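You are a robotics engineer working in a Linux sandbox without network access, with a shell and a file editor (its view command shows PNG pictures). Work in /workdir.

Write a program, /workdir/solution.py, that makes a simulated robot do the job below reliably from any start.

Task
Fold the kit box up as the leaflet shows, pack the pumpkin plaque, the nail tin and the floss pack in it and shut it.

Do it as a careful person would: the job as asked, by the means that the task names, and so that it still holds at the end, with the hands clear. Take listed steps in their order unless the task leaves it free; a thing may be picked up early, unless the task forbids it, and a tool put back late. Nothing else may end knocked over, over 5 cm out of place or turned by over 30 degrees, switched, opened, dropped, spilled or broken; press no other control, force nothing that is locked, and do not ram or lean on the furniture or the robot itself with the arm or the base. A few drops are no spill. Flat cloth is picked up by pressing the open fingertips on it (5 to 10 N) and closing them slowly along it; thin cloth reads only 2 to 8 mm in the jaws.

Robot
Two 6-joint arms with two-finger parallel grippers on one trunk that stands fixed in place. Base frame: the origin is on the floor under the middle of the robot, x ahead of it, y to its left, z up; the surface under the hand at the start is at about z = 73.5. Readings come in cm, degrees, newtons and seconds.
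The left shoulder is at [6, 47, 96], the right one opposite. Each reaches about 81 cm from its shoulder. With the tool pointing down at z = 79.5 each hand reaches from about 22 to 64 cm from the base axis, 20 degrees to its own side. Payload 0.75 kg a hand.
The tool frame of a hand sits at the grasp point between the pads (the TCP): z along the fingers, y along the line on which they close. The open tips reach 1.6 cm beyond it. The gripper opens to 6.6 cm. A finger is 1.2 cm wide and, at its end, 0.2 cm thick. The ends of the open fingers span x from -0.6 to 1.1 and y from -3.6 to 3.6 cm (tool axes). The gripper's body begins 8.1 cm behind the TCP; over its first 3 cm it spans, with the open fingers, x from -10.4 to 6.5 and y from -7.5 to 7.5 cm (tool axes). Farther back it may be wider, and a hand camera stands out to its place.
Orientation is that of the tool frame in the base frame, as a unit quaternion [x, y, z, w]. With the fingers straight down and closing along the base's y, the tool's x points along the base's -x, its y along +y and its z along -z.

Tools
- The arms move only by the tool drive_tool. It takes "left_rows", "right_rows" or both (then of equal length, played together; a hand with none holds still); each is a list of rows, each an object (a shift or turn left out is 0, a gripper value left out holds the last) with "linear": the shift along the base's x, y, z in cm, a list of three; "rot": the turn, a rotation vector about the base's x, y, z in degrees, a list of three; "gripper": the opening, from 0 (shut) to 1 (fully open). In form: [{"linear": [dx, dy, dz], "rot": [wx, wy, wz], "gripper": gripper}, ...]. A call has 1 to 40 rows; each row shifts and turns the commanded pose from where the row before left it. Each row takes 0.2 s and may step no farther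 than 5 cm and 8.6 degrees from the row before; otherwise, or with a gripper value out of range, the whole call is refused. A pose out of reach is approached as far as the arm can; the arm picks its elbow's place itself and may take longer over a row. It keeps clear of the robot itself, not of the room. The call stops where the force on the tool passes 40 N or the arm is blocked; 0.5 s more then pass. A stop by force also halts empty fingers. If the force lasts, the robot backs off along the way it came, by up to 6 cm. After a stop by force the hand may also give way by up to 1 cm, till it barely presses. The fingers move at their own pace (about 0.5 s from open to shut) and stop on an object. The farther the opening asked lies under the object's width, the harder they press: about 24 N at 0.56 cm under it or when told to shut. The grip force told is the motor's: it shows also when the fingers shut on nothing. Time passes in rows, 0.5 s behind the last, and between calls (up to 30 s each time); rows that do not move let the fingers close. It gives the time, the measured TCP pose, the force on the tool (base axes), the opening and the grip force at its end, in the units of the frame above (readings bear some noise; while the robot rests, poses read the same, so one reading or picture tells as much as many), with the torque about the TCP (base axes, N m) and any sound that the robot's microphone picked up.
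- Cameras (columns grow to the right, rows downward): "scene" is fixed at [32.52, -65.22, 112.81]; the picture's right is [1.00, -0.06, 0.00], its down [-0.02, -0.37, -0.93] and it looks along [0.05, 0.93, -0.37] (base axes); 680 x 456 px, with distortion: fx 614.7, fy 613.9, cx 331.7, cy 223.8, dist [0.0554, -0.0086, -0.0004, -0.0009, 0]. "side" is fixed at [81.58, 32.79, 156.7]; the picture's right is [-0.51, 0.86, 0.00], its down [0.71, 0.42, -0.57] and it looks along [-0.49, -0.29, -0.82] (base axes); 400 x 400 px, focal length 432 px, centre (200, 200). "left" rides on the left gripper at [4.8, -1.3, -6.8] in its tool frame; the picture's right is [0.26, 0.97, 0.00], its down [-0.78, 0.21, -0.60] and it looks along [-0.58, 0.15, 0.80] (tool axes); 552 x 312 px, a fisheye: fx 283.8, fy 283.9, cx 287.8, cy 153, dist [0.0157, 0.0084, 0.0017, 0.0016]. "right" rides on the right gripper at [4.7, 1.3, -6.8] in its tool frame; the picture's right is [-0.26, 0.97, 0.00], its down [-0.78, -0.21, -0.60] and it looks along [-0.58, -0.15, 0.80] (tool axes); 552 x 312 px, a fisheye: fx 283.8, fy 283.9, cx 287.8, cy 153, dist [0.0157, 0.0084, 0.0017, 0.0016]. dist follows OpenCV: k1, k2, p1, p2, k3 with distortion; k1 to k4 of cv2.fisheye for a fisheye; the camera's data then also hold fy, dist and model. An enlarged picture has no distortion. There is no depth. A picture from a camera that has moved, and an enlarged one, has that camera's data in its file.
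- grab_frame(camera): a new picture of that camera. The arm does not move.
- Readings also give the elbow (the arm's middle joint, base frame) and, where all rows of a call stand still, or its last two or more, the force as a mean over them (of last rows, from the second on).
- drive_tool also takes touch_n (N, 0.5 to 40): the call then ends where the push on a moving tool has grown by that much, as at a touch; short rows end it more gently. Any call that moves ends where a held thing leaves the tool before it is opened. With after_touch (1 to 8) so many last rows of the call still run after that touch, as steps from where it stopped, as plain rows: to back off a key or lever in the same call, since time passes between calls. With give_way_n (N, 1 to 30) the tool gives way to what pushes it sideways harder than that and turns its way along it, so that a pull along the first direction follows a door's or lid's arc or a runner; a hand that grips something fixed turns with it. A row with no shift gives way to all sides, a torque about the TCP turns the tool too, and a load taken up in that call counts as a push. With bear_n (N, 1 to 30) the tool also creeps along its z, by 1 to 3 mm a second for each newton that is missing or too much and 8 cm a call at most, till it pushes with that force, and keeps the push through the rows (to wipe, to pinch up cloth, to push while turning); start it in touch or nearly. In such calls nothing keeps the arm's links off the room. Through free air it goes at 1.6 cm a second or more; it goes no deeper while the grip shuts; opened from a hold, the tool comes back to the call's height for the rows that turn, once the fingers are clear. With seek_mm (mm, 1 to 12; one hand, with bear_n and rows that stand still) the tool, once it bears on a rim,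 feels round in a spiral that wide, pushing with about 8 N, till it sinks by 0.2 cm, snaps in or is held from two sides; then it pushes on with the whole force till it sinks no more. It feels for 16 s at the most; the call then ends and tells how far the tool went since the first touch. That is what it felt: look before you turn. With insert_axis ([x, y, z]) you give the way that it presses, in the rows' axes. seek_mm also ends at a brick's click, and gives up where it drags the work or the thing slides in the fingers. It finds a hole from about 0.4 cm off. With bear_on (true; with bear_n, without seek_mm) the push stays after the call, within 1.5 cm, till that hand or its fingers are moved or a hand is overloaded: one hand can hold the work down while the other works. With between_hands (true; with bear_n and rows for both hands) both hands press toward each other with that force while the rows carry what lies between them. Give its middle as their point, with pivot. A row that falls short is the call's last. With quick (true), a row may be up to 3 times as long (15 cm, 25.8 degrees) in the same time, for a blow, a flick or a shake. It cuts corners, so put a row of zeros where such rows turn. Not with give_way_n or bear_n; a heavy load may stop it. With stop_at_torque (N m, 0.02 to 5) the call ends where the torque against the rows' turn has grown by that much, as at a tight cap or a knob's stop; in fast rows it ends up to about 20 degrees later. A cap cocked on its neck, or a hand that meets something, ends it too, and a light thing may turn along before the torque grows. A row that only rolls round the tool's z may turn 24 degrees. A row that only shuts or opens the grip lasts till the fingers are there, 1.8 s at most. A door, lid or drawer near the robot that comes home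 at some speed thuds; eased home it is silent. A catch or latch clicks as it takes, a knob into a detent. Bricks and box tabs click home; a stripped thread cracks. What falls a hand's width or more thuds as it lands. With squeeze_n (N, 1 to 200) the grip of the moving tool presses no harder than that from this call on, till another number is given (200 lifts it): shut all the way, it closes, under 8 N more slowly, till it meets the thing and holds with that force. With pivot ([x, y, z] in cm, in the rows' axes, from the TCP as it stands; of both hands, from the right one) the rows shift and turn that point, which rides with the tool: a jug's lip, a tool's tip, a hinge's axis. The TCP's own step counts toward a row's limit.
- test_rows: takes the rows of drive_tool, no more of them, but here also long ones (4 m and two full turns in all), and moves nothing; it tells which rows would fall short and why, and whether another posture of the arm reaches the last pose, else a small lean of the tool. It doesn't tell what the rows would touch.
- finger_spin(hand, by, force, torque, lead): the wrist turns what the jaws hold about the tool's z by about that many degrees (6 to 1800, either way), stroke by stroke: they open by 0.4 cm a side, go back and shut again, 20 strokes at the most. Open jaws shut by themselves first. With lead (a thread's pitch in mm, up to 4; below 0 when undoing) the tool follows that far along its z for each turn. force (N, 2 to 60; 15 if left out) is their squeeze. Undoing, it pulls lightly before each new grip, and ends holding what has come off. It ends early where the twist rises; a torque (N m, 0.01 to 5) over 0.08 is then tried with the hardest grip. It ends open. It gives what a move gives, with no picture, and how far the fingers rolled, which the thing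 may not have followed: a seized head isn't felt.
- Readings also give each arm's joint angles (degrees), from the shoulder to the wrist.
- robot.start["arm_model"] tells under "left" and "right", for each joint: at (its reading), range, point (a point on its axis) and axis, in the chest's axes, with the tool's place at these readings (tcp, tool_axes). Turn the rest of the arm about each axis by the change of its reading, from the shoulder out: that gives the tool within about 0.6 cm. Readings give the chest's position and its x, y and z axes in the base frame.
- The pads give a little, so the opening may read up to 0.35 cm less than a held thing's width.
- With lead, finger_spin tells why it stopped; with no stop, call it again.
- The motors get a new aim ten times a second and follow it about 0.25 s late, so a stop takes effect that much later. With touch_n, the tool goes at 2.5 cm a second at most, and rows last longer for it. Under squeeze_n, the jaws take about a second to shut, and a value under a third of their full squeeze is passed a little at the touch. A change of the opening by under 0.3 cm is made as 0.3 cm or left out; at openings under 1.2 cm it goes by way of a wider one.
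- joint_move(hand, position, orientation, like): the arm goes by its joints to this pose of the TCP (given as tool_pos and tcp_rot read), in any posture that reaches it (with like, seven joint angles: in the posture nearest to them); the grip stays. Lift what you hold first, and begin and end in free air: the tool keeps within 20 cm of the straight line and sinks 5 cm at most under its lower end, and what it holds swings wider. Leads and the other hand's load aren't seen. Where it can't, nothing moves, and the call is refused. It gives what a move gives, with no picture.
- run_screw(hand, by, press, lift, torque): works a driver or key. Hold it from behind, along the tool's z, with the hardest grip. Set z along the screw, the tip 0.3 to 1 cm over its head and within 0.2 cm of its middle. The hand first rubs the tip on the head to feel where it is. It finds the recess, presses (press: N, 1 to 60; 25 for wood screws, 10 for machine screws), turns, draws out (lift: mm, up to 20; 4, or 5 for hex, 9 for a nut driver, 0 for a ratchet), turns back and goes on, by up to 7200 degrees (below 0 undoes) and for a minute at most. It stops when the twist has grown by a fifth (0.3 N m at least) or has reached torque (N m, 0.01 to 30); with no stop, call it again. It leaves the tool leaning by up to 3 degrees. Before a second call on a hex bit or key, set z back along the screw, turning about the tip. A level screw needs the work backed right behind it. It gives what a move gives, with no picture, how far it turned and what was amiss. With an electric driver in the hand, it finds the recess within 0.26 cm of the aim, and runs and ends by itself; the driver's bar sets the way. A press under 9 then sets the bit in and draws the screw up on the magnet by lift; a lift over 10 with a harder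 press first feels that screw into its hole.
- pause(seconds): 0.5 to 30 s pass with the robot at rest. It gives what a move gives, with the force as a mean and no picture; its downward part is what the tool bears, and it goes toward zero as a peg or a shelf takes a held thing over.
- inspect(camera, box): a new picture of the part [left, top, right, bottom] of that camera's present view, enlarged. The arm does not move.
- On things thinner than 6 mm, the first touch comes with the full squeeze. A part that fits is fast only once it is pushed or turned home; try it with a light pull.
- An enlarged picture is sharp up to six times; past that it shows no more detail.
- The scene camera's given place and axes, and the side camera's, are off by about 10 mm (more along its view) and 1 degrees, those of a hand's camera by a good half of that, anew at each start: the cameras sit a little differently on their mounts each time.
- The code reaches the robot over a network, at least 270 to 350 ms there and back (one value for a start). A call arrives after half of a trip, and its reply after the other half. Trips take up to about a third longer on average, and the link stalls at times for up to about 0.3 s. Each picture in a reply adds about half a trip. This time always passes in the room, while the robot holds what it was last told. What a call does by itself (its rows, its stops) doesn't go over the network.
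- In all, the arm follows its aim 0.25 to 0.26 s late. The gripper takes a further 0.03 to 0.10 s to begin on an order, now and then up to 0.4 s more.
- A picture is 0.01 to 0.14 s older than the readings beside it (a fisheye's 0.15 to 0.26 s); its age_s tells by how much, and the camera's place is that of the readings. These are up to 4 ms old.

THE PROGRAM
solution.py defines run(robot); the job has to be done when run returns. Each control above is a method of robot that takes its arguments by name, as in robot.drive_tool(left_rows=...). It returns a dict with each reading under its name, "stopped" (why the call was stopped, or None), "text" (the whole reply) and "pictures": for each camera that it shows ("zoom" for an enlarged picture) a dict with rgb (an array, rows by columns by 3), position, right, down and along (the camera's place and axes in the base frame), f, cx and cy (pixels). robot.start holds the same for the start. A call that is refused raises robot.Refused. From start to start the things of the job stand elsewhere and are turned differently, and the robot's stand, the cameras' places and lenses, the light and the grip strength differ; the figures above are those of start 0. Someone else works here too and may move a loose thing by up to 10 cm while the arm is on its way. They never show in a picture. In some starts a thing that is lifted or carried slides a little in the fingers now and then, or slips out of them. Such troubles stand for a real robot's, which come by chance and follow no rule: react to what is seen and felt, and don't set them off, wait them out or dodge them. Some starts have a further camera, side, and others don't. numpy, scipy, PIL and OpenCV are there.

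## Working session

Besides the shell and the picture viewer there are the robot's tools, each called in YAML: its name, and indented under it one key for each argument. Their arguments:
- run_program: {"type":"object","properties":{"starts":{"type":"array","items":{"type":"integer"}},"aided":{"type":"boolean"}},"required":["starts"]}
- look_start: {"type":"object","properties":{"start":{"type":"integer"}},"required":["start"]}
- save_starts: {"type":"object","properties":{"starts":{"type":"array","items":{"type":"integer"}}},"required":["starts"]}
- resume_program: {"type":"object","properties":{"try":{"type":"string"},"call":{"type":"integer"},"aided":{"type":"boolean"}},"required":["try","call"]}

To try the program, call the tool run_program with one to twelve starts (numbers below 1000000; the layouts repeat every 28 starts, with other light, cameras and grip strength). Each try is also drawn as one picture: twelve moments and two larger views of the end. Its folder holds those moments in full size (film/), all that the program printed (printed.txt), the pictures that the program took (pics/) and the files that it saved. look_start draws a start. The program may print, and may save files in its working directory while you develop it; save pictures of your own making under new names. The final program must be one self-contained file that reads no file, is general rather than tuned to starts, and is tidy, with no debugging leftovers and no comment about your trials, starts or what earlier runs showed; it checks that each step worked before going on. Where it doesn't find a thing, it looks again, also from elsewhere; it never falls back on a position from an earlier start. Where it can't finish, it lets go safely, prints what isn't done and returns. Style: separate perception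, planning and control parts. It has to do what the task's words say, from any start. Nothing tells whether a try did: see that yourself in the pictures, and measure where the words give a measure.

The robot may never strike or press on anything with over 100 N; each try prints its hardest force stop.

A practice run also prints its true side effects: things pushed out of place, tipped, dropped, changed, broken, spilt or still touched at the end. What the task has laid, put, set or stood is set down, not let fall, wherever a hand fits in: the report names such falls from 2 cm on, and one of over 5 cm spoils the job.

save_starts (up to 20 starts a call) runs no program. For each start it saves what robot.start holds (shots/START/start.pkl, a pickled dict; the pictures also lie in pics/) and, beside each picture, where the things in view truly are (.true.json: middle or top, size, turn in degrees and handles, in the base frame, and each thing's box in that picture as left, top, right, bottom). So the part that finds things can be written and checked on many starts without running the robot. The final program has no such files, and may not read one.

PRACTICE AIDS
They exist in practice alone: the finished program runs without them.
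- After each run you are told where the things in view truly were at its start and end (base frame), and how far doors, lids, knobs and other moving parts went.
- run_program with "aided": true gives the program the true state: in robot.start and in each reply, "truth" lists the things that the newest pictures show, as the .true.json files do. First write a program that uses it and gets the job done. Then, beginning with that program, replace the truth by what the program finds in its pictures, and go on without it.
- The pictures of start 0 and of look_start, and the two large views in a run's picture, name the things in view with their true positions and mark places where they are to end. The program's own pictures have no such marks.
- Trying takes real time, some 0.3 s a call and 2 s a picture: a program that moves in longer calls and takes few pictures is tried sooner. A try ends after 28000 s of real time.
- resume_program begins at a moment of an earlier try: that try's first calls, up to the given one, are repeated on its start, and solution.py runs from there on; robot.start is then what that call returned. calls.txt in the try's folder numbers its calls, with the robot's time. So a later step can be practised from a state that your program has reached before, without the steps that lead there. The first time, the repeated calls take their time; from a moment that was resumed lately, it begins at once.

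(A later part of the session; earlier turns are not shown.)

```bash
cd /workdir && wc -l src/*.py tools/*.py
```

```text
    92 src/a_geom.py
   108 src/b_model.py
    93 src/b_robot.py
   127 src/c_view.py
   170 src/d_fit.py
    64 src/d_h_room.py
    58 src/d_items.py
    88 src/e_calib.py
   188 src/f_strokes.py
   174 src/f_strokes2.py
   184 src/g_plan.py
   150 src/h_ctrl.py
   194 src/i_crew.py
   124 src/j_look.py
   234 src/k_job.py
    25 tools/cam.py
    57 tools/dev.py
    26 tools/dry.py
    60 tools/e.py
     5 tools/ed.py
    19 tools/ev.py
    34 tools/lay.py
     6 tools/lib.py
    12 tools/mk.py
    10 tools/mont.py
    34 tools/off.py
    24 tools/t_old.py
    14 tools/vw.py
     6 tools/why.py
  2380 total
```

```bash
cd /workdir && cat src/a_geom.py src/b_model.py src/b_robot.py
```

```text
"""Fold the kit box up, pack the pumpkin plaque, the nail tin and the floss pack in it, and shut it.

Lengths are in cm, angles in degrees, forces in N. The parts, in order: geometry, perception, planning,
control, and the job that ties them together.
"""
import copy
import itertools
import re
from collections import namedtuple

import cv2
import numpy as np
from numpy.linalg import inv, norm
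from scipy import ndimage
from scipy.spatial.transform import Rotation

# ================================================================ geometry
X, Y, Z = np.eye(3)
TABLE = 73.5


def cos(degrees):
    return np.cos(np.radians(degrees))


def sin(degrees):
    return np.sin(np.radians(degrees))


def heading(y, x):
    return np.degrees(np.arctan2(y, x))


def unit(vectors):
    return vectors / (norm(vectors, axis=-1, keepdims=True) + 1e-12)


def turn(axis, degrees):
    vectors = np.asarray(axis, float) * np.radians(degrees)[..., None]
    return Rotation.from_rotvec(vectors.reshape(-1, 3)).as_matrix().reshape(vectors.shape + (3,))


def rotvec(matrix):
    return Rotation.from_matrix(matrix).as_rotvec(degrees=True)


def frame(rotation=np.eye(3), origin=(0, 0, 0)):
    pose = np.zeros(np.broadcast_shapes(rotation.shape[:-2], np.shape(origin)[:-1]) + (4, 4))
    pose[..., :3, :3], pose[..., :3, 3], pose[..., 3, 3] = rotation, origin, 1
    return pose


def apply(pose, points):
    return np.einsum('...ij,...j->...i', pose[..., :3, :3], np.asarray(points, float)) + pose[..., :3, 3]


def twist(six):
    """The frame given by a shift and a rotation vector."""
    return frame(turn(six[3:], 1.0), six[:3])


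def untwist(pose):
    return np.r_[pose[:3, 3], rotvec(pose[:3, :3])]


def about(point, axis, degrees):
    rotation = turn(axis, degrees)
    return frame(rotation, point - rotation @ point)


def shifted(pose, shift):
    return frame(origin=shift) @ pose


def lying(place, height=TABLE):
    """The level frame at a place (x, y, yaw)."""
    x, y, yaw = np.moveaxis(np.asarray(place, float), -1, 0)
    return frame(turn(Z, yaw), np.stack([x, y, 0 * x + height], -1))


def place_of(pose):
    return np.array([pose[0, 3], pose[1, 3], heading(pose[1, 0], pose[0, 0])])


def grid(*ranges):
    return np.stack(np.meshgrid(*ranges, indexing='ij'), -1).astype(float)


def block_distance(pose, half, points):
    """Signed distance of the points from a cuboid of these half sizes that hangs from the origin of a frame."""
    beyond = np.abs(apply(inv(pose), points) + half[2] * Z) - half
    return norm(np.maximum(beyond, 0), axis=-1) + np.minimum(beyond.max(-1), 0)


# ---------------------------------------------------------------- the kit box
# Box frame: origin in the middle of the base, at half the card's thickness; y points to the lid.
HALF_CARD = 0.15
BOX_LEVEL = TABLE + HALF_CARD


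class Panel:
    """A stiff piece of the blank; hinge, outward direction and outline are given for the flat blank."""

    def __init__(self, parent, hinge, outward, outline):
        self.parent = parent
        self.hinge, self.outward = np.r_[hinge, 0.0], np.r_[outward, 0.0]
        self.axis = np.cross(self.outward, Z)
        corners = np.array(outline, float)
        self.corners = corners if cv2.contourArea(corners.astype(np.float32), True) > 0 else corners[::-1]
        self.outline = np.c_[self.corners, np.zeros(len(corners))]
        self.depth = np.max((corners - hinge) @ outward)
        self.frame = frame(np.column_stack([-self.outward, np.cross(Z, -self.outward), Z]), self.hinge)

    def holds(self, xy):
        a, b = self.corners, np.roll(self.corners, -1, 0)
        x, y = xy[:, :1], xy[:, 1:2]
        crossing = a[:, 0] + (y - a[:, 1]) * (b[:, 0] - a[:, 0]) / (b[:, 1] - a[:, 1] + 1e-12)
        return (((a[:, 1] > y) != (b[:, 1] > y)) & (x < crossing)).sum(1) % 2 == 1


def mirrored(half):
    return half + [(-x, y) for x, y in half[::-1]]


def make_panels():
    panels = {
        'base': Panel(None, (0, 0), (1, 0), mirrored([(7.65, -7.65), (7.65, 7.65)])),
        'front': Panel('base', (0, -7.65), (0, -1), mirrored([(7.8, -7.65), (7.8, -12.96)])),
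        'top': Panel('front', (0, -12.96), (0, -1), mirrored([(7.35, -12.96), (7.33, -13.64)])),
        'inner': Panel('top', (0, -13.64), (0, -1), mirrored(
            [(7.33, -13.64), (7.08, -18.62), (5.99, -18.62), (5.7, -18.9), (2.7, -18.9), (2.4, -18.62)])),
        'back': Panel('base', (0, 7.65), (0, 1), mirrored([(7.67, 7.65), (7.67, 12.95)])),
        'lid': Panel('back', (0, 12.95), (0, 1), mirrored([(7.28, 12.95), (7.28, 27.2)])),
        'flap': Panel('lid', (0, 27.2), (0, 1), mirrored([(6.72, 27.2), (5.6, 31.62)])),
    }
    panels['inner'].depth = 4.98
    side = [(7.65, -7.35), (12.97, -7.35), (12.97, 7.35), (7.65, 7.35)]
    ear = [(8.0, 7.35), (12.78, 7.35), (12.78, 11.2), (11.8, 13.21), (8.0, 13.21)]
    wing = [(7.28, 13.44), (8.12, 13.62), (8.96, 14.15), (9.93, 15.18), (10.88, 16.62), (11.73, 18.32),
            (11.73, 24.75), (7.28, 26.48)]
    for name, s in (('left', -1), ('right', 1)):
        panels[name + ' side'] = Panel('base', (7.65 * s, 0), (s, 0), np.multiply(side, (s, 1)))
        panels[name + ' wing'] = Panel('lid', (7.14 * s, 21.5), (s, 0), np.multiply(wing, (s, 1)))
        for end, t in (('front', -1), ('back', 1)):
            panels[f'{name} {end} ear'] = Panel(
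                name + ' side', (12.8 * s, 7.35 * t), (0, t), np.multiply(ear, (s, t)))
    return panels


PANELS = make_panels()
HINGES = list(PANELS)[1:]
SIDES, EARS, WINGS = ([name for name in PANELS if name.endswith(kind)] for kind in ('side', 'ear', 'wing'))
FRONT_EARS, BACK_EARS = EARS[::2], EARS[1::2]
SLOTS = [Panel('base', (0, 0), (1, 0), np.multiply([(2.36, -7.23), (6.04, -7.23), (6.04, -6.77), (2.36, -6.77)], (s, 1)))
         for s in (-1, 1)]
FLAT = dict.fromkeys(HINGES, 0.0)


def panel_frames(angles):
    """For each panel, the frame that takes its flat coordinates to the box frame."""
    frames = {'base': np.eye(4)}
    rotations = turn([PANELS[name].axis for name in HINGES], np.array([angles[name] for name in HINGES]))
    for name, rotation in zip(HINGES, rotations):
        panel = PANELS[name]
        frames[name] = frames[panel.parent] @ frame(rotation, panel.hinge - rotation @ panel.hinge)
    return frames


def panel_outlines(angles):
    return [apply(pose, PANELS[name].outline) for name, pose in panel_frames(angles).items()]


def moved_by(*hinges):
    """Numbers of the panels that turn with these hinges."""
    names = list(hinges)
    for name, panel in PANELS.items():
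        if panel.parent in names:
            names.append(name)
    return [list(PANELS).index(name) for name in names]


def make_borders(spacing=0.4):
    """Points along the panels' borders: panel number, flat position, outward normal, and whether it is a cut."""
    parts = []
    for owner, corners in list(enumerate(p.corners for p in PANELS.values())) + [(0, s.corners[::-1]) for s in SLOTS]:
        for a, b in zip(corners, np.roll(corners, -1, 0)):
            count = int(norm(b - a) / spacing)
            xy = a + np.outer((np.arange(count) + 0.5) / max(count, 1), b - a)
            normal = unit(np.array([b[1] - a[1], a[0] - b[0], 0]))
            beyond = xy + 0.12 * normal[:2]
            cut = ~np.any([p.holds(beyond) for p in PANELS.values()], 0) | np.any([s.holds(beyond) for s in SLOTS], 0)
            parts.append((np.full(count, owner), np.c_[xy, np.zeros(count)], np.tile(normal, (count, 1)), cut))
    return [np.concatenate(column) for column in zip(*parts)]


BORDER_OWNER, BORDER_POINT, BORDER_NORMAL, BORDER_CUT = make_borders()


def border_frames(frames):
    return np.array(list(frames.values()))[BORDER_OWNER]


# ---------------------------------------------------------------- the arms
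# A hand's pose is that of the frame between the fingers' ends, with the tool's axes.
SIGN = {'left': -1, 'right': 1}
UPPER_ARM, UPPER_BEND, FOREARM, WRIST_TO_TCP = 30.59, 11.23, 30.0, 20.0
BEAM_EDGE, BEAM_TOP, BEAM_BOTTOM, FOOT_RADIUS = 17.0, 82.5, 77.5, 11.0
ENDS = frame(origin=(0.36, 0, 1.41))
OPEN = 6.6


def shoulder(side):
    return np.array([6.0, -47.0 * SIGN[side], 96.0])


def links(side, q):
    """Axes of the six joints, a point on each, and the hand's pose."""
    s, top, q = SIGN[side], shoulder(side), np.moveaxis(q, -1, 0)
    swing = turn(Z, s * q[0])
    forearm = swing @ turn(Y, q[1] + q[2])
    rolled = forearm @ turn(Z, s * q[3])
    hand = rolled @ turn(Y, q[4]) @ turn(Z, s * q[5])
    elbow = top + (swing @ turn(Y, q[1] + UPPER_BEND))[..., 2] * UPPER_ARM
    wrist = elbow + forearm[..., 2] * FOREARM
    axes = [s * Z, swing[..., 1], swing[..., 1], s * forearm[..., 2], rolled[..., 1], s * hand[..., 2]]
    return axes, [top, top, elbow, wrist, wrist, wrist], frame(hand, wrist + hand[..., 2] * WRIST_TO_TCP) @ ENDS


def joint_angles(side, hand):
    """The joints for a pose of the hand; beyond reach, those of the stretched arm."""
    s = SIGN[side]
    x, y, z = np.moveaxis(apply(hand @ inv(ENDS), -WRIST_TO_TCP * Z) - shoulder(side), -1, 0)
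    span, swing, slant = np.sqrt(x * x + y * y + z * z), heading(y, x), heading(np.hypot(x, y), z)
    rise, drop = (np.degrees(np.arccos(np.clip((a * a + span * span - b * b) / (2 * a * span), -1, 1)))
                  for a, b in ((UPPER_ARM, FOREARM), (FOREARM, UPPER_ARM)))
    rest = turn(Y, -slant - drop) @ turn(Z, -swing) @ hand[..., :3, :3]
    roll, spin = heading(rest[..., 1, 2], rest[..., 0, 2]), heading(rest[..., 2, 1], -rest[..., 2, 0])
    bend = np.degrees(np.arccos(np.clip(rest[..., 2, 2], -1, 1)))
    return np.stack([s * swing, slant - rise - UPPER_BEND, rise + drop + UPPER_BEND, s * roll, bend, s * spin], -1)


def sag(q, shoulder_give, elbow_give):
    """How far the arm's weight bends its joints, from what they give with the arm stretched out."""
    forearm = sin(q[..., 1] + q[..., 2])
    whole = (UPPER_ARM * sin(q[..., 1] + UPPER_BEND) + FOREARM * forearm) / 50
    return np.stack([shoulder_give * whole, elbow_give * forearm], -1) @ np.eye(6)[1:3]


def downward(yaw=0.0, lean=0.0, toward=0.0):
    """The hand's axes: fingers down and closing along y turned by yaw, then leant, the wrist toward that heading."""
    return turn(turn(Z, toward)[..., 1], lean) @ turn(Z, yaw) @ np.diag([-1.0, 1, -1])


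def both_sides(balls):
    return np.array([(x, s * y, z, radius) for x, y, z, radius in balls for s in ((-1, 1) if y else (1,))])


def hand_balls(opening):
    """Balls (x, y, z, radius) that hold the hand's outermost parts."""
    y = opening / 2
    return both_sides([(0, y + 0.2, -0.4, 0.4), (0, y + 0.8, -2, 0.8), (-0.3, y + 1.4, -4.5, 1.4),
                       (-0.4, y + 2.1, -8, 2.2), (0, 5.8, -11.4, 2.0), (-8.8, 0, -12, 2.6), (4.6, 0.7, -9.4, 2.2),
                       (0, 0, -15, 4.2), (0, 0, -21.4, 4.5)])


GUARDED_BALLS = both_sides([(-0.2, 3.2, -2.7, 2.5), (-0.2, 3.3, -7.0, 3.8), (-0.3, 4.3, -10.3, 4.3),
                            (-9.4, 1.1, -12.1, 3.2), (-6.0, 0, -13.0, 3.0), (4.6, 1.1, -9.4, 2.4), (2.9, 0, -13.2, 3.4)])


def leeway(side, q, least_bend):
    """How far the arm is from its joints' ends, its singular poses and the room it keeps round the robot; about in cm."""
    centres = apply(links(side, q)[2][..., None, :, :], GUARDED_BALLS[:, :3])
    ahead, above = centres[..., 0] - BEAM_EDGE, centres[..., 2] - BEAM_TOP
    beam = np.hypot(np.maximum(ahead, 0), np.maximum(above, 0)) + np.minimum(np.maximum(ahead, above), 0)
    foot = norm((centres - shoulder(side))[..., :2], axis=-1) - FOOT_RADIUS
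    joints = np.minimum(q - (-170, -100, 26, -160, least_bend, -170), (170, 68, 172, 160, 122, 170) - q) / 4
    return np.minimum(joints.min(-1), (np.minimum(beam, foot) - GUARDED_BALLS[:, 3]).min(-1) - 0.6)


def finger_hull(sign, opening):
    depth = np.linspace(0, 8.5, 7)[:, None]
    edges = [((-0.5, 0, 0), (-0.36, 0.06, -1)), ((0.5, 0, 0), (0.25, 0.06, -1)),
             ((-0.5, 0.2, 0), (-0.36, 0.5, -1)), ((0.5, 0.2, 0), (0.25, 0.5, -1))]
    return (np.vstack([start + depth * way for start, way in edges]) + Y * opening / 2) * (1, sign, 1)


def finger_outline():
    """Points on the open fingers' outline near their ends, as the hand's camera sees it, and its direction there."""
    depth, across = np.linspace(0.3, 2.5, 8)[:, None], np.linspace(-0.3, 0.3, 4)[:, None]
    far, near = np.array([-0.35, 0.095, -1]), np.array([0.197, 0.45, -1])
    points = np.vstack([depth * far - 0.485 * X, across * X, depth * near + (0.485, 0.2, 0)]) + 3.26 * Y
    ways = np.vstack([0 * depth - far, 0 * across + X, 0 * depth + near])
    return np.vstack([points, points * (1, -1, 1)]), np.vstack([ways, ways * (-1, 1, -1)])
```

```bash
cd /workdir && cat src/f_strokes.py src/f_strokes2.py
```

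```text
# ================================================================ planning
# A way point: the hand's pose, the opening asked, and the force that the hand's point 'at' shall exert.
Step = namedtuple('Step', 'pose opening push at', defaults=(None, np.zeros(3), np.zeros(3)))


class Stroke:
    """Steps in the box frame: in through free air, at work, and back out.

    outcome is the angle that it should leave, and sweep are points that the card passes on the way.
    """

    def __init__(self, kind, entry, work, back, outcome=None, tool=None):
        self.kind, self.entry, self.work, self.back, self.outcome, self.tool = kind, entry, work, back, outcome, tool
        self.opening, self.sweep = entry[0].opening, np.zeros((0, 3))

    def swinging(self, hinge, angles, last):
        for angle in np.linspace(angles[hinge], last, 6)[1:]:
            points = apply(border_frames(panel_frames({**angles, hinge: angle})), BORDER_POINT)
            self.sweep = np.vstack([self.sweep, points[BORDER_CUT & np.isin(BORDER_OWNER, moved_by(hinge))][::7]])
        return self

    def poses(self):
        """A few of the hand's poses that span the stroke."""
        poses, picks = np.array([step.pose for step in self.entry[:1] + self.work]), [0]
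        marks = apply(poses[:, None], np.array([(0, 0, 0), (0, 8, -15), (8, 0, -15)])).reshape(len(poses), -1)
        for _ in range(7):
            picks.append(norm(marks[:, None] - marks[picks], axis=-1).min(1).argmax())
        return poses[np.unique(picks)]


# ---------------------------------------------------------------- one-handed strokes
# One finger stands on the card and holds it down; the other moves a panel well past where it is to stay.
FLOOR, HOVER, ABOVE = 0.2, 1.2, 7.0
FLIPS = (1, -1)
OVERBEND = {**dict.fromkeys(SIDES, 165), **dict.fromkeys(WINGS, 168), 'flap': 128, 'inner': 70}


def springs_back_to(angle):
    return 0.62 * (angle - 14)


def ray(degrees):
    """Direction (inward, up) of a panel that is folded up so far."""
    return np.array([-cos(degrees), sin(degrees)])


class Crease:
    """A hand across a hinge whose parent panel lies flat; it leans inward about its inner finger's end.

    flip tells which finger is the inner one.
    """
    FACE_LEAN, MOST_LEAN = 5.0, 38.0

    def __init__(self, hinge, angle, flip):
        self.frame, self.depth, self.angle, self.flip = PANELS[hinge].frame, PANELS[hinge].depth, angle, flip
        self.inset = min(6.15 - self.depth * cos(angle) - 0.1 * (angle > 5), self.depth + 0.7)

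    def step(self, lean, opening, asked=None, press=0, height=FLOOR, short=0):
        axes, at = turn(Y, lean) @ downward(-90 * self.flip), Y * self.flip * opening / 2
        return Step(self.frame @ frame(axes, (self.inset - short, 0, height) - axes @ at), asked, -press * Z, at)

    def entry(self, lean):
        short = 0.8 * (self.inset > 2.2)
        return [self.step(lean, OPEN, OPEN, 0, *place) for place in ((ABOVE, short), (HOVER, short), (HOVER, 0))]

    def unwinding(self, lean, opening):
        """Lets the panel spring back with the card still held down, and leaves."""
        openings = np.r_[opening, opening, np.linspace(opening, OPEN, 8)[1:], OPEN]
        leans, asked = lean * np.r_[1, np.linspace(0.9, 0, 9)], [None] * 3 + list(openings[2:])
        return ([self.step(*state, 12) for state in zip(leans, openings, asked)]
                + [self.step(0, OPEN, OPEN), self.step(0, OPEN, height=ABOVE)])

    def lifting(self):
        """Takes a low panel by its edge and rolls it up."""
        kind, lean, press = ('scoop', -1.2, 25) if self.angle < 5 else ('hoist', 0, 21)
        work = [self.step(lean, OPEN, None, press), self.step(23, 6), self.step(46, 6)]
        return Stroke(kind, self.entry(lean), work, [], self.angle + 18, self)

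    def closing_way(self, last):
        """Angles, leans and openings by which the outer finger takes the panel as near to the last angle as it can."""
        way, inner = [], np.array([self.inset, FLOOR])
        for angle in np.linspace(self.angle, last, int(abs(last - self.angle) / 5) + 2):
            along, outward = ray(angle), ray(angle - 90)
            tip, edge = (radius * along + HALF_CARD * outward - inner for radius in (2.8, self.depth))
            lean = np.clip(min(angle - 72, heading(tip[1], -tip[0])), 0, self.MOST_LEAN)
            closing, finger = turn(Z, -lean)[:2, :2].T
            opening = -edge @ closing - edge @ finger * np.tan(np.radians(self.FACE_LEAN))
            if angle - lean > 90 - self.FACE_LEAN:
                opening = (inner @ outward - HALF_CARD) / (closing @ outward)
                if (inner - opening * closing) @ along < 2.0 or edge @ closing > -0.2:
                    break
            way.append((angle, lean, opening))
        return way

    def closing(self, last):
        """Shuts the fingers on a standing panel, so that it folds over inward."""
        way = self.closing_way(last)
        work = [self.step(0, OPEN, None, 18)] + [self.step(lean, wide - 0.15, wide - 0.5, 18) for _, lean, wide in way]
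        back = [state[1:] for state in way[::-2] if state[0] >= min(110, way[-1][0])]
        back = [self.step(lean, wide, wide, 14) for lean, wide in back] + self.unwinding(*back[-1])
        return Stroke('press', self.entry(0), work, back, max(springs_back_to(way[-1][0] - 8), self.angle))

    def nudging(self):
        """Pushes a wall that has sagged back upright."""
        work = [self.step(2, wide, wide, 14) for wide in np.linspace(OPEN, self.inset - 0.1, 5)]
        back = work[-2::-1] + [self.step(2, OPEN), self.step(2, OPEN, height=ABOVE)]
        return Stroke('press', self.entry(2), work, back, 86)


class Corner:
    """A hand at the foot of an ear on a standing side: one finger is the anchor, the other sweeps the ear round.

    Points are given as (inward from the side, inward along the side), from the ear's hinge.
    """

    def __init__(self, ear, angles, flip):
        signs = np.sign(PANELS[ear].hinge[:2])
        self.origin, self.axes, self.flip = signs * (7.65, 7.35), np.diag(-signs), flip
        self.angle, self.overhang = angles[ear], max(5 * cos(angles[PANELS[ear].parent]), 0)

    @staticmethod
    def along(angle):
        return np.array([sin(angle), -cos(angle)])

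    def step(self, anchor, point, lean, press=0, height=FLOOR):
        anchor, point = (self.origin + self.axes @ place for place in (anchor, point))
        opening, toward = min(norm(anchor - point) / cos(lean), OPEN), heading(*(anchor - point)[::-1])
        axes, at = downward(toward - 90 * self.flip, lean, toward), Y * self.flip * opening / 2
        return Step(frame(axes, (*anchor, height) - axes @ at), opening, -press * Z, at)

    def stroke(self, anchor, way, press, clearance, outcome):
        start, lean = way[0]
        entry = [self.step(anchor - clearance, start - clearance, lean, 0, ABOVE), self.step(anchor, start, lean, 0, HOVER)]
        back = [self.step(anchor, *state, 0.65 * press) for state in way[:1:-2] + way[1:2]]
        back += [self.step(anchor, *way[1], 0, height) for height in (FLOOR, ABOVE)]
        return Stroke('press', entry, [self.step(anchor, *state, press) for state in way], back, outcome)

    def straddle(self, radius):
        inward = self.along(self.angle + 90)
        start = radius * self.along(self.angle) - inward * (self.overhang * max(inward[0], 0) + 0.5)
        return start + OPEN * inward, [(start, 2)], 1.2 * inward

    def pinching(self):
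        """Shuts the fingers while turning with the ear, which stays square between them."""
        anchor, way, clearance = self.straddle(3.0)
        for angle in np.arange(self.angle - 4, 175, 5):
            inward = self.along(angle + 90)
            if anchor @ inward < 0.45:
                break
            way.append((anchor - (anchor @ inward + 0.1) * inward, 3))
        return self.stroke(anchor, way, 20, clearance, self.angle + 18)

    def pivoting(self):
        """Swings the ear past the anchor."""
        anchor, way, clearance = self.straddle(5.2)
        for gain in np.arange(-4, 175 - self.angle, 6):
            point = self.along(self.angle + gain) * np.interp(gain, (0, 30, 100), (5.2, 4.4, 4.0))
            if self.angle + gain > 110 and (norm(point - anchor) > OPEN or point[0] < 2.7):
                break
            way.append((point, np.interp(gain, (0, 30), (3, 9))))
        return self.stroke(anchor, way, 20, clearance, 72)

    def tucking(self):
        """Lays the ear against its side."""
        start = 4.2 * self.along(self.angle) - 0.8 * self.along(self.angle + 90)
        anchor = np.array([6.3, min(3.2, start[1] + np.sqrt(6.5 ** 2 - (6.3 - start[0]) ** 2))])
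        way = [(self.along(angle) * np.interp(angle, (self.angle, 170), (4.2, 3.7)),
                np.interp(angle, (self.angle, 110, 160), (3, 8, 22))) for angle in np.linspace(self.angle - 4, 172, 19)]
        return self.stroke(anchor, [(start, 2)] + way, 14, 0, 94)


def has_folded_ear(side, angles):
    return any(angles[ear] > 25 for ear in EARS if PANELS[ear].parent == side)


def folding_stroke(hinge, angles, flip):
    """The stroke that takes a hinge on from where it stands."""
    angle = angles[hinge]
    if hinge in EARS:
        corner = Corner(hinge, angles, flip)
        return corner.pinching() if angle < 33 else corner.pivoting() if angle < 55 else corner.tucking()
    if angle < 30:
        return Crease(hinge, angle, flip).lifting().swinging(hinge, angles, angle + 50)
    if has_folded_ear(hinge, angles):
        return Crease(hinge, angle - 4, flip).nudging()
    return Crease(hinge, angle, flip).closing(OVERBEND[hinge]).swinging(hinge, angles, 120)


# ---------------------------------------------------------------- two-handed strokes
# The left hand works from the lid's end of the box, the right one from its front.
def fingertip(flip, lean, y, z, ahead=0, down=0):
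    """The shut right hand's end, y behind the front hinge, pushing toward the lid and down."""
    return Step(frame(downward(90 - 90 * flip, lean, 90), (0, y - 7.65, z)), 0, np.array([0, ahead, -down]))


def fork(lean, y, z, ahead=0, down=0):
    """Likewise the open left hand, with its fingers side by side and its camera under them."""
    return Step(frame(downward(-90, lean, 90), (0, y - 7.65, z)), OPEN, np.array([0, ahead, -down]))


def pinning():
    """The left hand holds the base down."""
    return Stroke('pin', [fork(22, 8, ABOVE), fork(22, 8, 1.8)], [fork(22, 8, 0.4, 0, 22)], [fork(22, 8, 0.4), fork(22, 8, 4)])


def creasing_front(angles, flip):
    """The right hand gets under the inner wall as far as its root, and swings the front wall up once."""
    edge = -6 - 5 * cos(angles['inner'] - 12)
    entry = [fingertip(flip, -33, edge - 1.2, z) for z in (ABOVE, 1.8)]
    work = [fingertip(flip, -33, *state) for state in ((edge - 1, 0.5), (-8, 0.5, 1), (-6.5, 0.55, 1.5))]
    work += [fingertip(flip, -33, *6.6 * ray(angle), *2 * ray(angle + 100) * (1, -1)) for angle in range(16, 83, 11)]
    return Stroke('front', entry, work, [fingertip(flip, -33, -8.5, 6), fingertip(flip, -33, -9, 11)])


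def on_front(front, top, inner, along):
    """Where a fingertip touches the front wall from outside, so far up it and on over its top and the inner wall."""
    ways, parts = np.cumsum([front, top, inner]), np.clip(along - np.array([0, 5.31, 5.99]), 0, (5.31, 0.68, 5))
    return ray(ways) @ parts + 0.35 * ray(ways[parts > 0][-1] - 90)


def on_ridge(flip, z, down, ahead=4):
    """The back of the right hand's fingers lies across the top of the front wall."""
    return fingertip(flip, -60, 2.0, z, ahead, down)


def raising_front(angles, flip):
    """The right hand raises the front wall, rolls the inner wall over and presses on the ridge between them."""
    top, inner = angles['top'], angles['inner'] + 5
    along = 4.4 if top + inner > 75 else 8.2
    work = [fingertip(flip, -48, *on_front(front, top, inner, along), ahead)
            for front, ahead in np.linspace((angles['front'] - 14, 0), (89, 2), 6)]
    if along < 5:
        work += [fingertip(flip, *state) for state in ((-52, -0.4, 5.6, 2), (-57, 0.3, 6.3, 2, 2), (-60, 1.2, 6.2, 3, 6))]
    else:
        work += [fingertip(flip, lean, *on_front(89, top, angle, along), 2.5, 3)
                 for lean, angle in np.linspace((-48, inner), (-58, 90 - top), 4)[1:]]
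    work += [on_ridge(flip, 6.0, 9, 3), on_ridge(flip, 5.8, 18)]
    entry = [Step(shifted(work[0].pose, shift), 0) for shift in ((0, -2, 5), (0, -1.2, 0))]
    back = [on_ridge(flip, 5.7, 0, 0), fingertip(flip, -60, 2, 8), fingertip(flip, -35, 0, 10.5)]
    return Stroke('front', entry, work, back, tool=flip)


def pushing_inner_wall():
    """The left hand comes over the rolled inner wall and pushes it home."""
    entry = [fork(22, 8, 4), fork(36, 8, 8), fork(40, 5, 7.7)]
    work = [fork(40, *state) for state in ((4.6, 4.8, 0, 2), (4.25, 3.7, -2, 4), (3.3, 2.7, -4, 4), (2.6, 2.2, -5, 3),
                                           (2.05, 1.95, -6, 3), (1.6, 1.8, -6, 3), (1.25, 1.7, -6, 2), (1.1, 1.7, -8, 2),
                                           (1.0, 1.7, -11, 2))]
    return Stroke('front', entry, work, [fork(40, 1.8, 1.7), fork(40, 4.2, 2.7), fork(32, 7, 9)])


def face_grasp(name, angles, flip, tilt):
    """The hand's pose with a standing panel between its fingers, tilted about the line on which they close."""
    axes = turn(Z, tilt) @ turn(Y, -90) @ downward(-90 * flip)
    return panel_frames(angles)[name] @ PANELS[name].frame @ frame(axes, (2.1 - PANELS[name].depth) * X)


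def leading(poses):
    """Takes a panel by its faces at the first pose, and lets go of it at the last."""
    entry = [Step(poses[0] @ frame(origin=-depth * Z), 3.2) for depth in (6, 3, 0)]
    back = [Step(poses[-1] @ frame(origin=-depth * Z), 3.2) for depth in (0, 0, 0, 7)]
    return Stroke('lead', entry, [Step(pose, 0) for pose in poses], back)


def hauling(poses):
    """Leads the box along, a little off the table so that it does not drag."""
    return leading(poses[:1] + [shifted(pose, 0.3 * Z) for pose in poses] + poses[-1:])


def sliding(poses):
    """Presses on the base at the first pose, and lifts off at the last."""
    work = [Step(poses[0], OPEN, -14 * Z)] + [
        Step(after, OPEN, 14 * (0.3 * unit((after - before)[:3, 3]) - Z)) for before, after in zip(poses, poses[1:])]
    entry = [Step(shifted(poses[0], height * Z), OPEN) for height in (ABOVE, HOVER)]
    return Stroke('slide', entry, work, [Step(shifted(poses[-1], height * Z), OPEN) for height in (0, ABOVE)])


def lifting_lid(wing, angles, flip, tilt):
    """The left hand takes a wing by its faces and swings the lid up with it, which creases the back wall."""
    grasp = face_grasp(wing, angles, flip, tilt * np.sign(PANELS[wing].hinge[0]))
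    way = np.r_[np.linspace(angles['back'], 92, 19), np.linspace(92, 55, 9)[1:]] - angles['back']
    return leading([about(PANELS['back'].hinge, X, angle) @ grasp for angle in way]).swinging('back', angles, 92)


def lid_finger(flip, lean, place, push):
    """The open left hand, with one finger's end at this place (y, z); the other one backs the wall up."""
    axes, at = downward(90 - 90 * flip, lean, 90), -3.2 * flip * Y
    return Step(frame(axes, np.r_[0, place] - axes @ at), 6.4, np.r_[0, push], at)


def behind_lid(flip, back, lid, radius, lean, force=0):
    outward = ray(270 - back - lid)
    gap = 0.25 + max(0, (14.25 - radius) * np.tan(np.radians(114 - back - lid - lean)))
    place = (7.65, 0) + 5.3 * ray(180 - back) + radius * ray(180 - back - lid) + gap * outward
    return lid_finger(flip, lean, place, -force * (outward if back + lid < 140 else ray(90)))


def upon_lid(flip, lid, force):
    return lid_finger(flip, 39, (3.0, 5.3 + (4.65 * cos(lid) + 0.25) / sin(lid)), (0, -force))


def upon_flap(flip, lid, flap, force=0):
    _, y, z = apply(panel_frames({**FLAT, 'back': 90, 'lid': lid, 'flap': flap})['flap'], (0, 30, -0.35))
    return fingertip(flip, -55, y + 7.65, z, *(force * ray(lid + flap)))


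LOWERING = np.array([61, 63, 65, 65, 67, 69, 71, 71, 73, 75, 77, 77])
LidSteps = namedtuple('LidSteps', 'before lowering after')


def lowering_lid(back, lid, flip):
    """The left hand pushes the lid over from these angles and lowers it."""
    states = [(40, 0, 11, 48), (60, 0, 10, 45), (80, 2, 8, 45), (90, 14, 6, 42, 3), (90, 35, 5.6, 40, 2),
              (90, 50, 5.6, 39, 2), (90, 58, 5.6, 39, 3)]
    lid = min(lid, 50)
    states = [(back - 6, lid, np.interp(back + lid, (45, 100), (11, 6)), 48)] + [
        (state[0], max(state[1], lid), *state[2:]) for state in states if state[0] > min(back, 85)]
    before = [behind_lid(flip, *state) for state in states] + [upon_lid(flip, 59, 3)]
    steps = LidSteps(before, [upon_lid(flip, angle + 2, 6) for angle in LOWERING], [upon_lid(flip, 84, 6)])
    entry = [Step(before[0].pose @ frame(origin=-depth * Z), 6.4) for depth in (7, 0)]
    back = [upon_lid(flip, 84, 0), Step(shifted(steps.after[0].pose, 6 * Z))]
    return Stroke('lid', entry, before + steps.after, back, tool=steps)


def guiding_flap(flap, flip):
    """The right hand holds the box by its ridge, then leads the flap in behind it, and presses the lid flush."""
    def tips(*states):
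        return [fingertip(flip, *state) for state in states]

    before = tips((-50, 2, 5.4), (-50, 1.0, 5.9), (-55, -1.2, 6.5), (-55, -3, 8.8))
    before += [upon_flap(flip, 59, min(flap, 80) + gain) for gain in (-20, 0)]
    before += [upon_flap(flip, 59, angle, 5) for angle in (85, 100, 114)]
    lowering = [upon_flap(flip, lid, np.interp(lid, (71, 77), (114, 106)), 5) for lid in LOWERING]
    after = tips((-55, 0, 6.6), (-55, -1, 8), (-50, 1.6, 9), (-50, 1.7, 7), (-50, 1.7, 5.5, 0, 5), (-50, 1.7, 5.3, 0, 12))
    hold = tips((-50, 1.8, 6.3), (-50, 2.0, 5.4, 0, 6), (-50, 2.0, 5.1, 1, 20))
    return Stroke('lid', tips((-50, 0.5, 9)), hold, tips((-50, 1.7, 5.6), (-50, 1.0, 7.5), (-40, -6, 12)),
                  tool=LidSteps(before, lowering, after))


# ---------------------------------------------------------------- grasps of an item
Grasp = namedtuple('Grasp', 'pose width')
Haul = namedtuple('Haul', 'margin side grasp goal')


def grasps(item, yaws, leans):
    """The hand's poses in the item's frame; it leans only about the line on which it closes."""
    return [Grasp(frame(downward(yaw) @ turn(Y, lean), (0.45 + 0.5 * abs(sin(lean)) - ITEM_HEIGHT) * Z),
                  2 * item.half[0 if yaw % 180 else 1]) for yaw in yaws for lean in leans]


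def setting_down(item):
    """Strokes, one for each way round, that stand for putting the item in its slot."""
    steps = [Step(item.slot @ grasp.pose, grasp.width + 0.8) for grasp in grasps(item, (0, 180), [0])]
    return [Stroke('pack', [step._replace(pose=shifted(step.pose, ABOVE * Z))], [step], []) for step in steps]


def room_inside(item, pose):
    """How far the item, at this pose in the box frame, keeps from where the lid's wings and flap come down."""
    corners = apply(pose, item.top)[:, :2]
    return min((corners - (-6.6, -6.2)).min(), ((6.6, 6.9) - corners).min())
```

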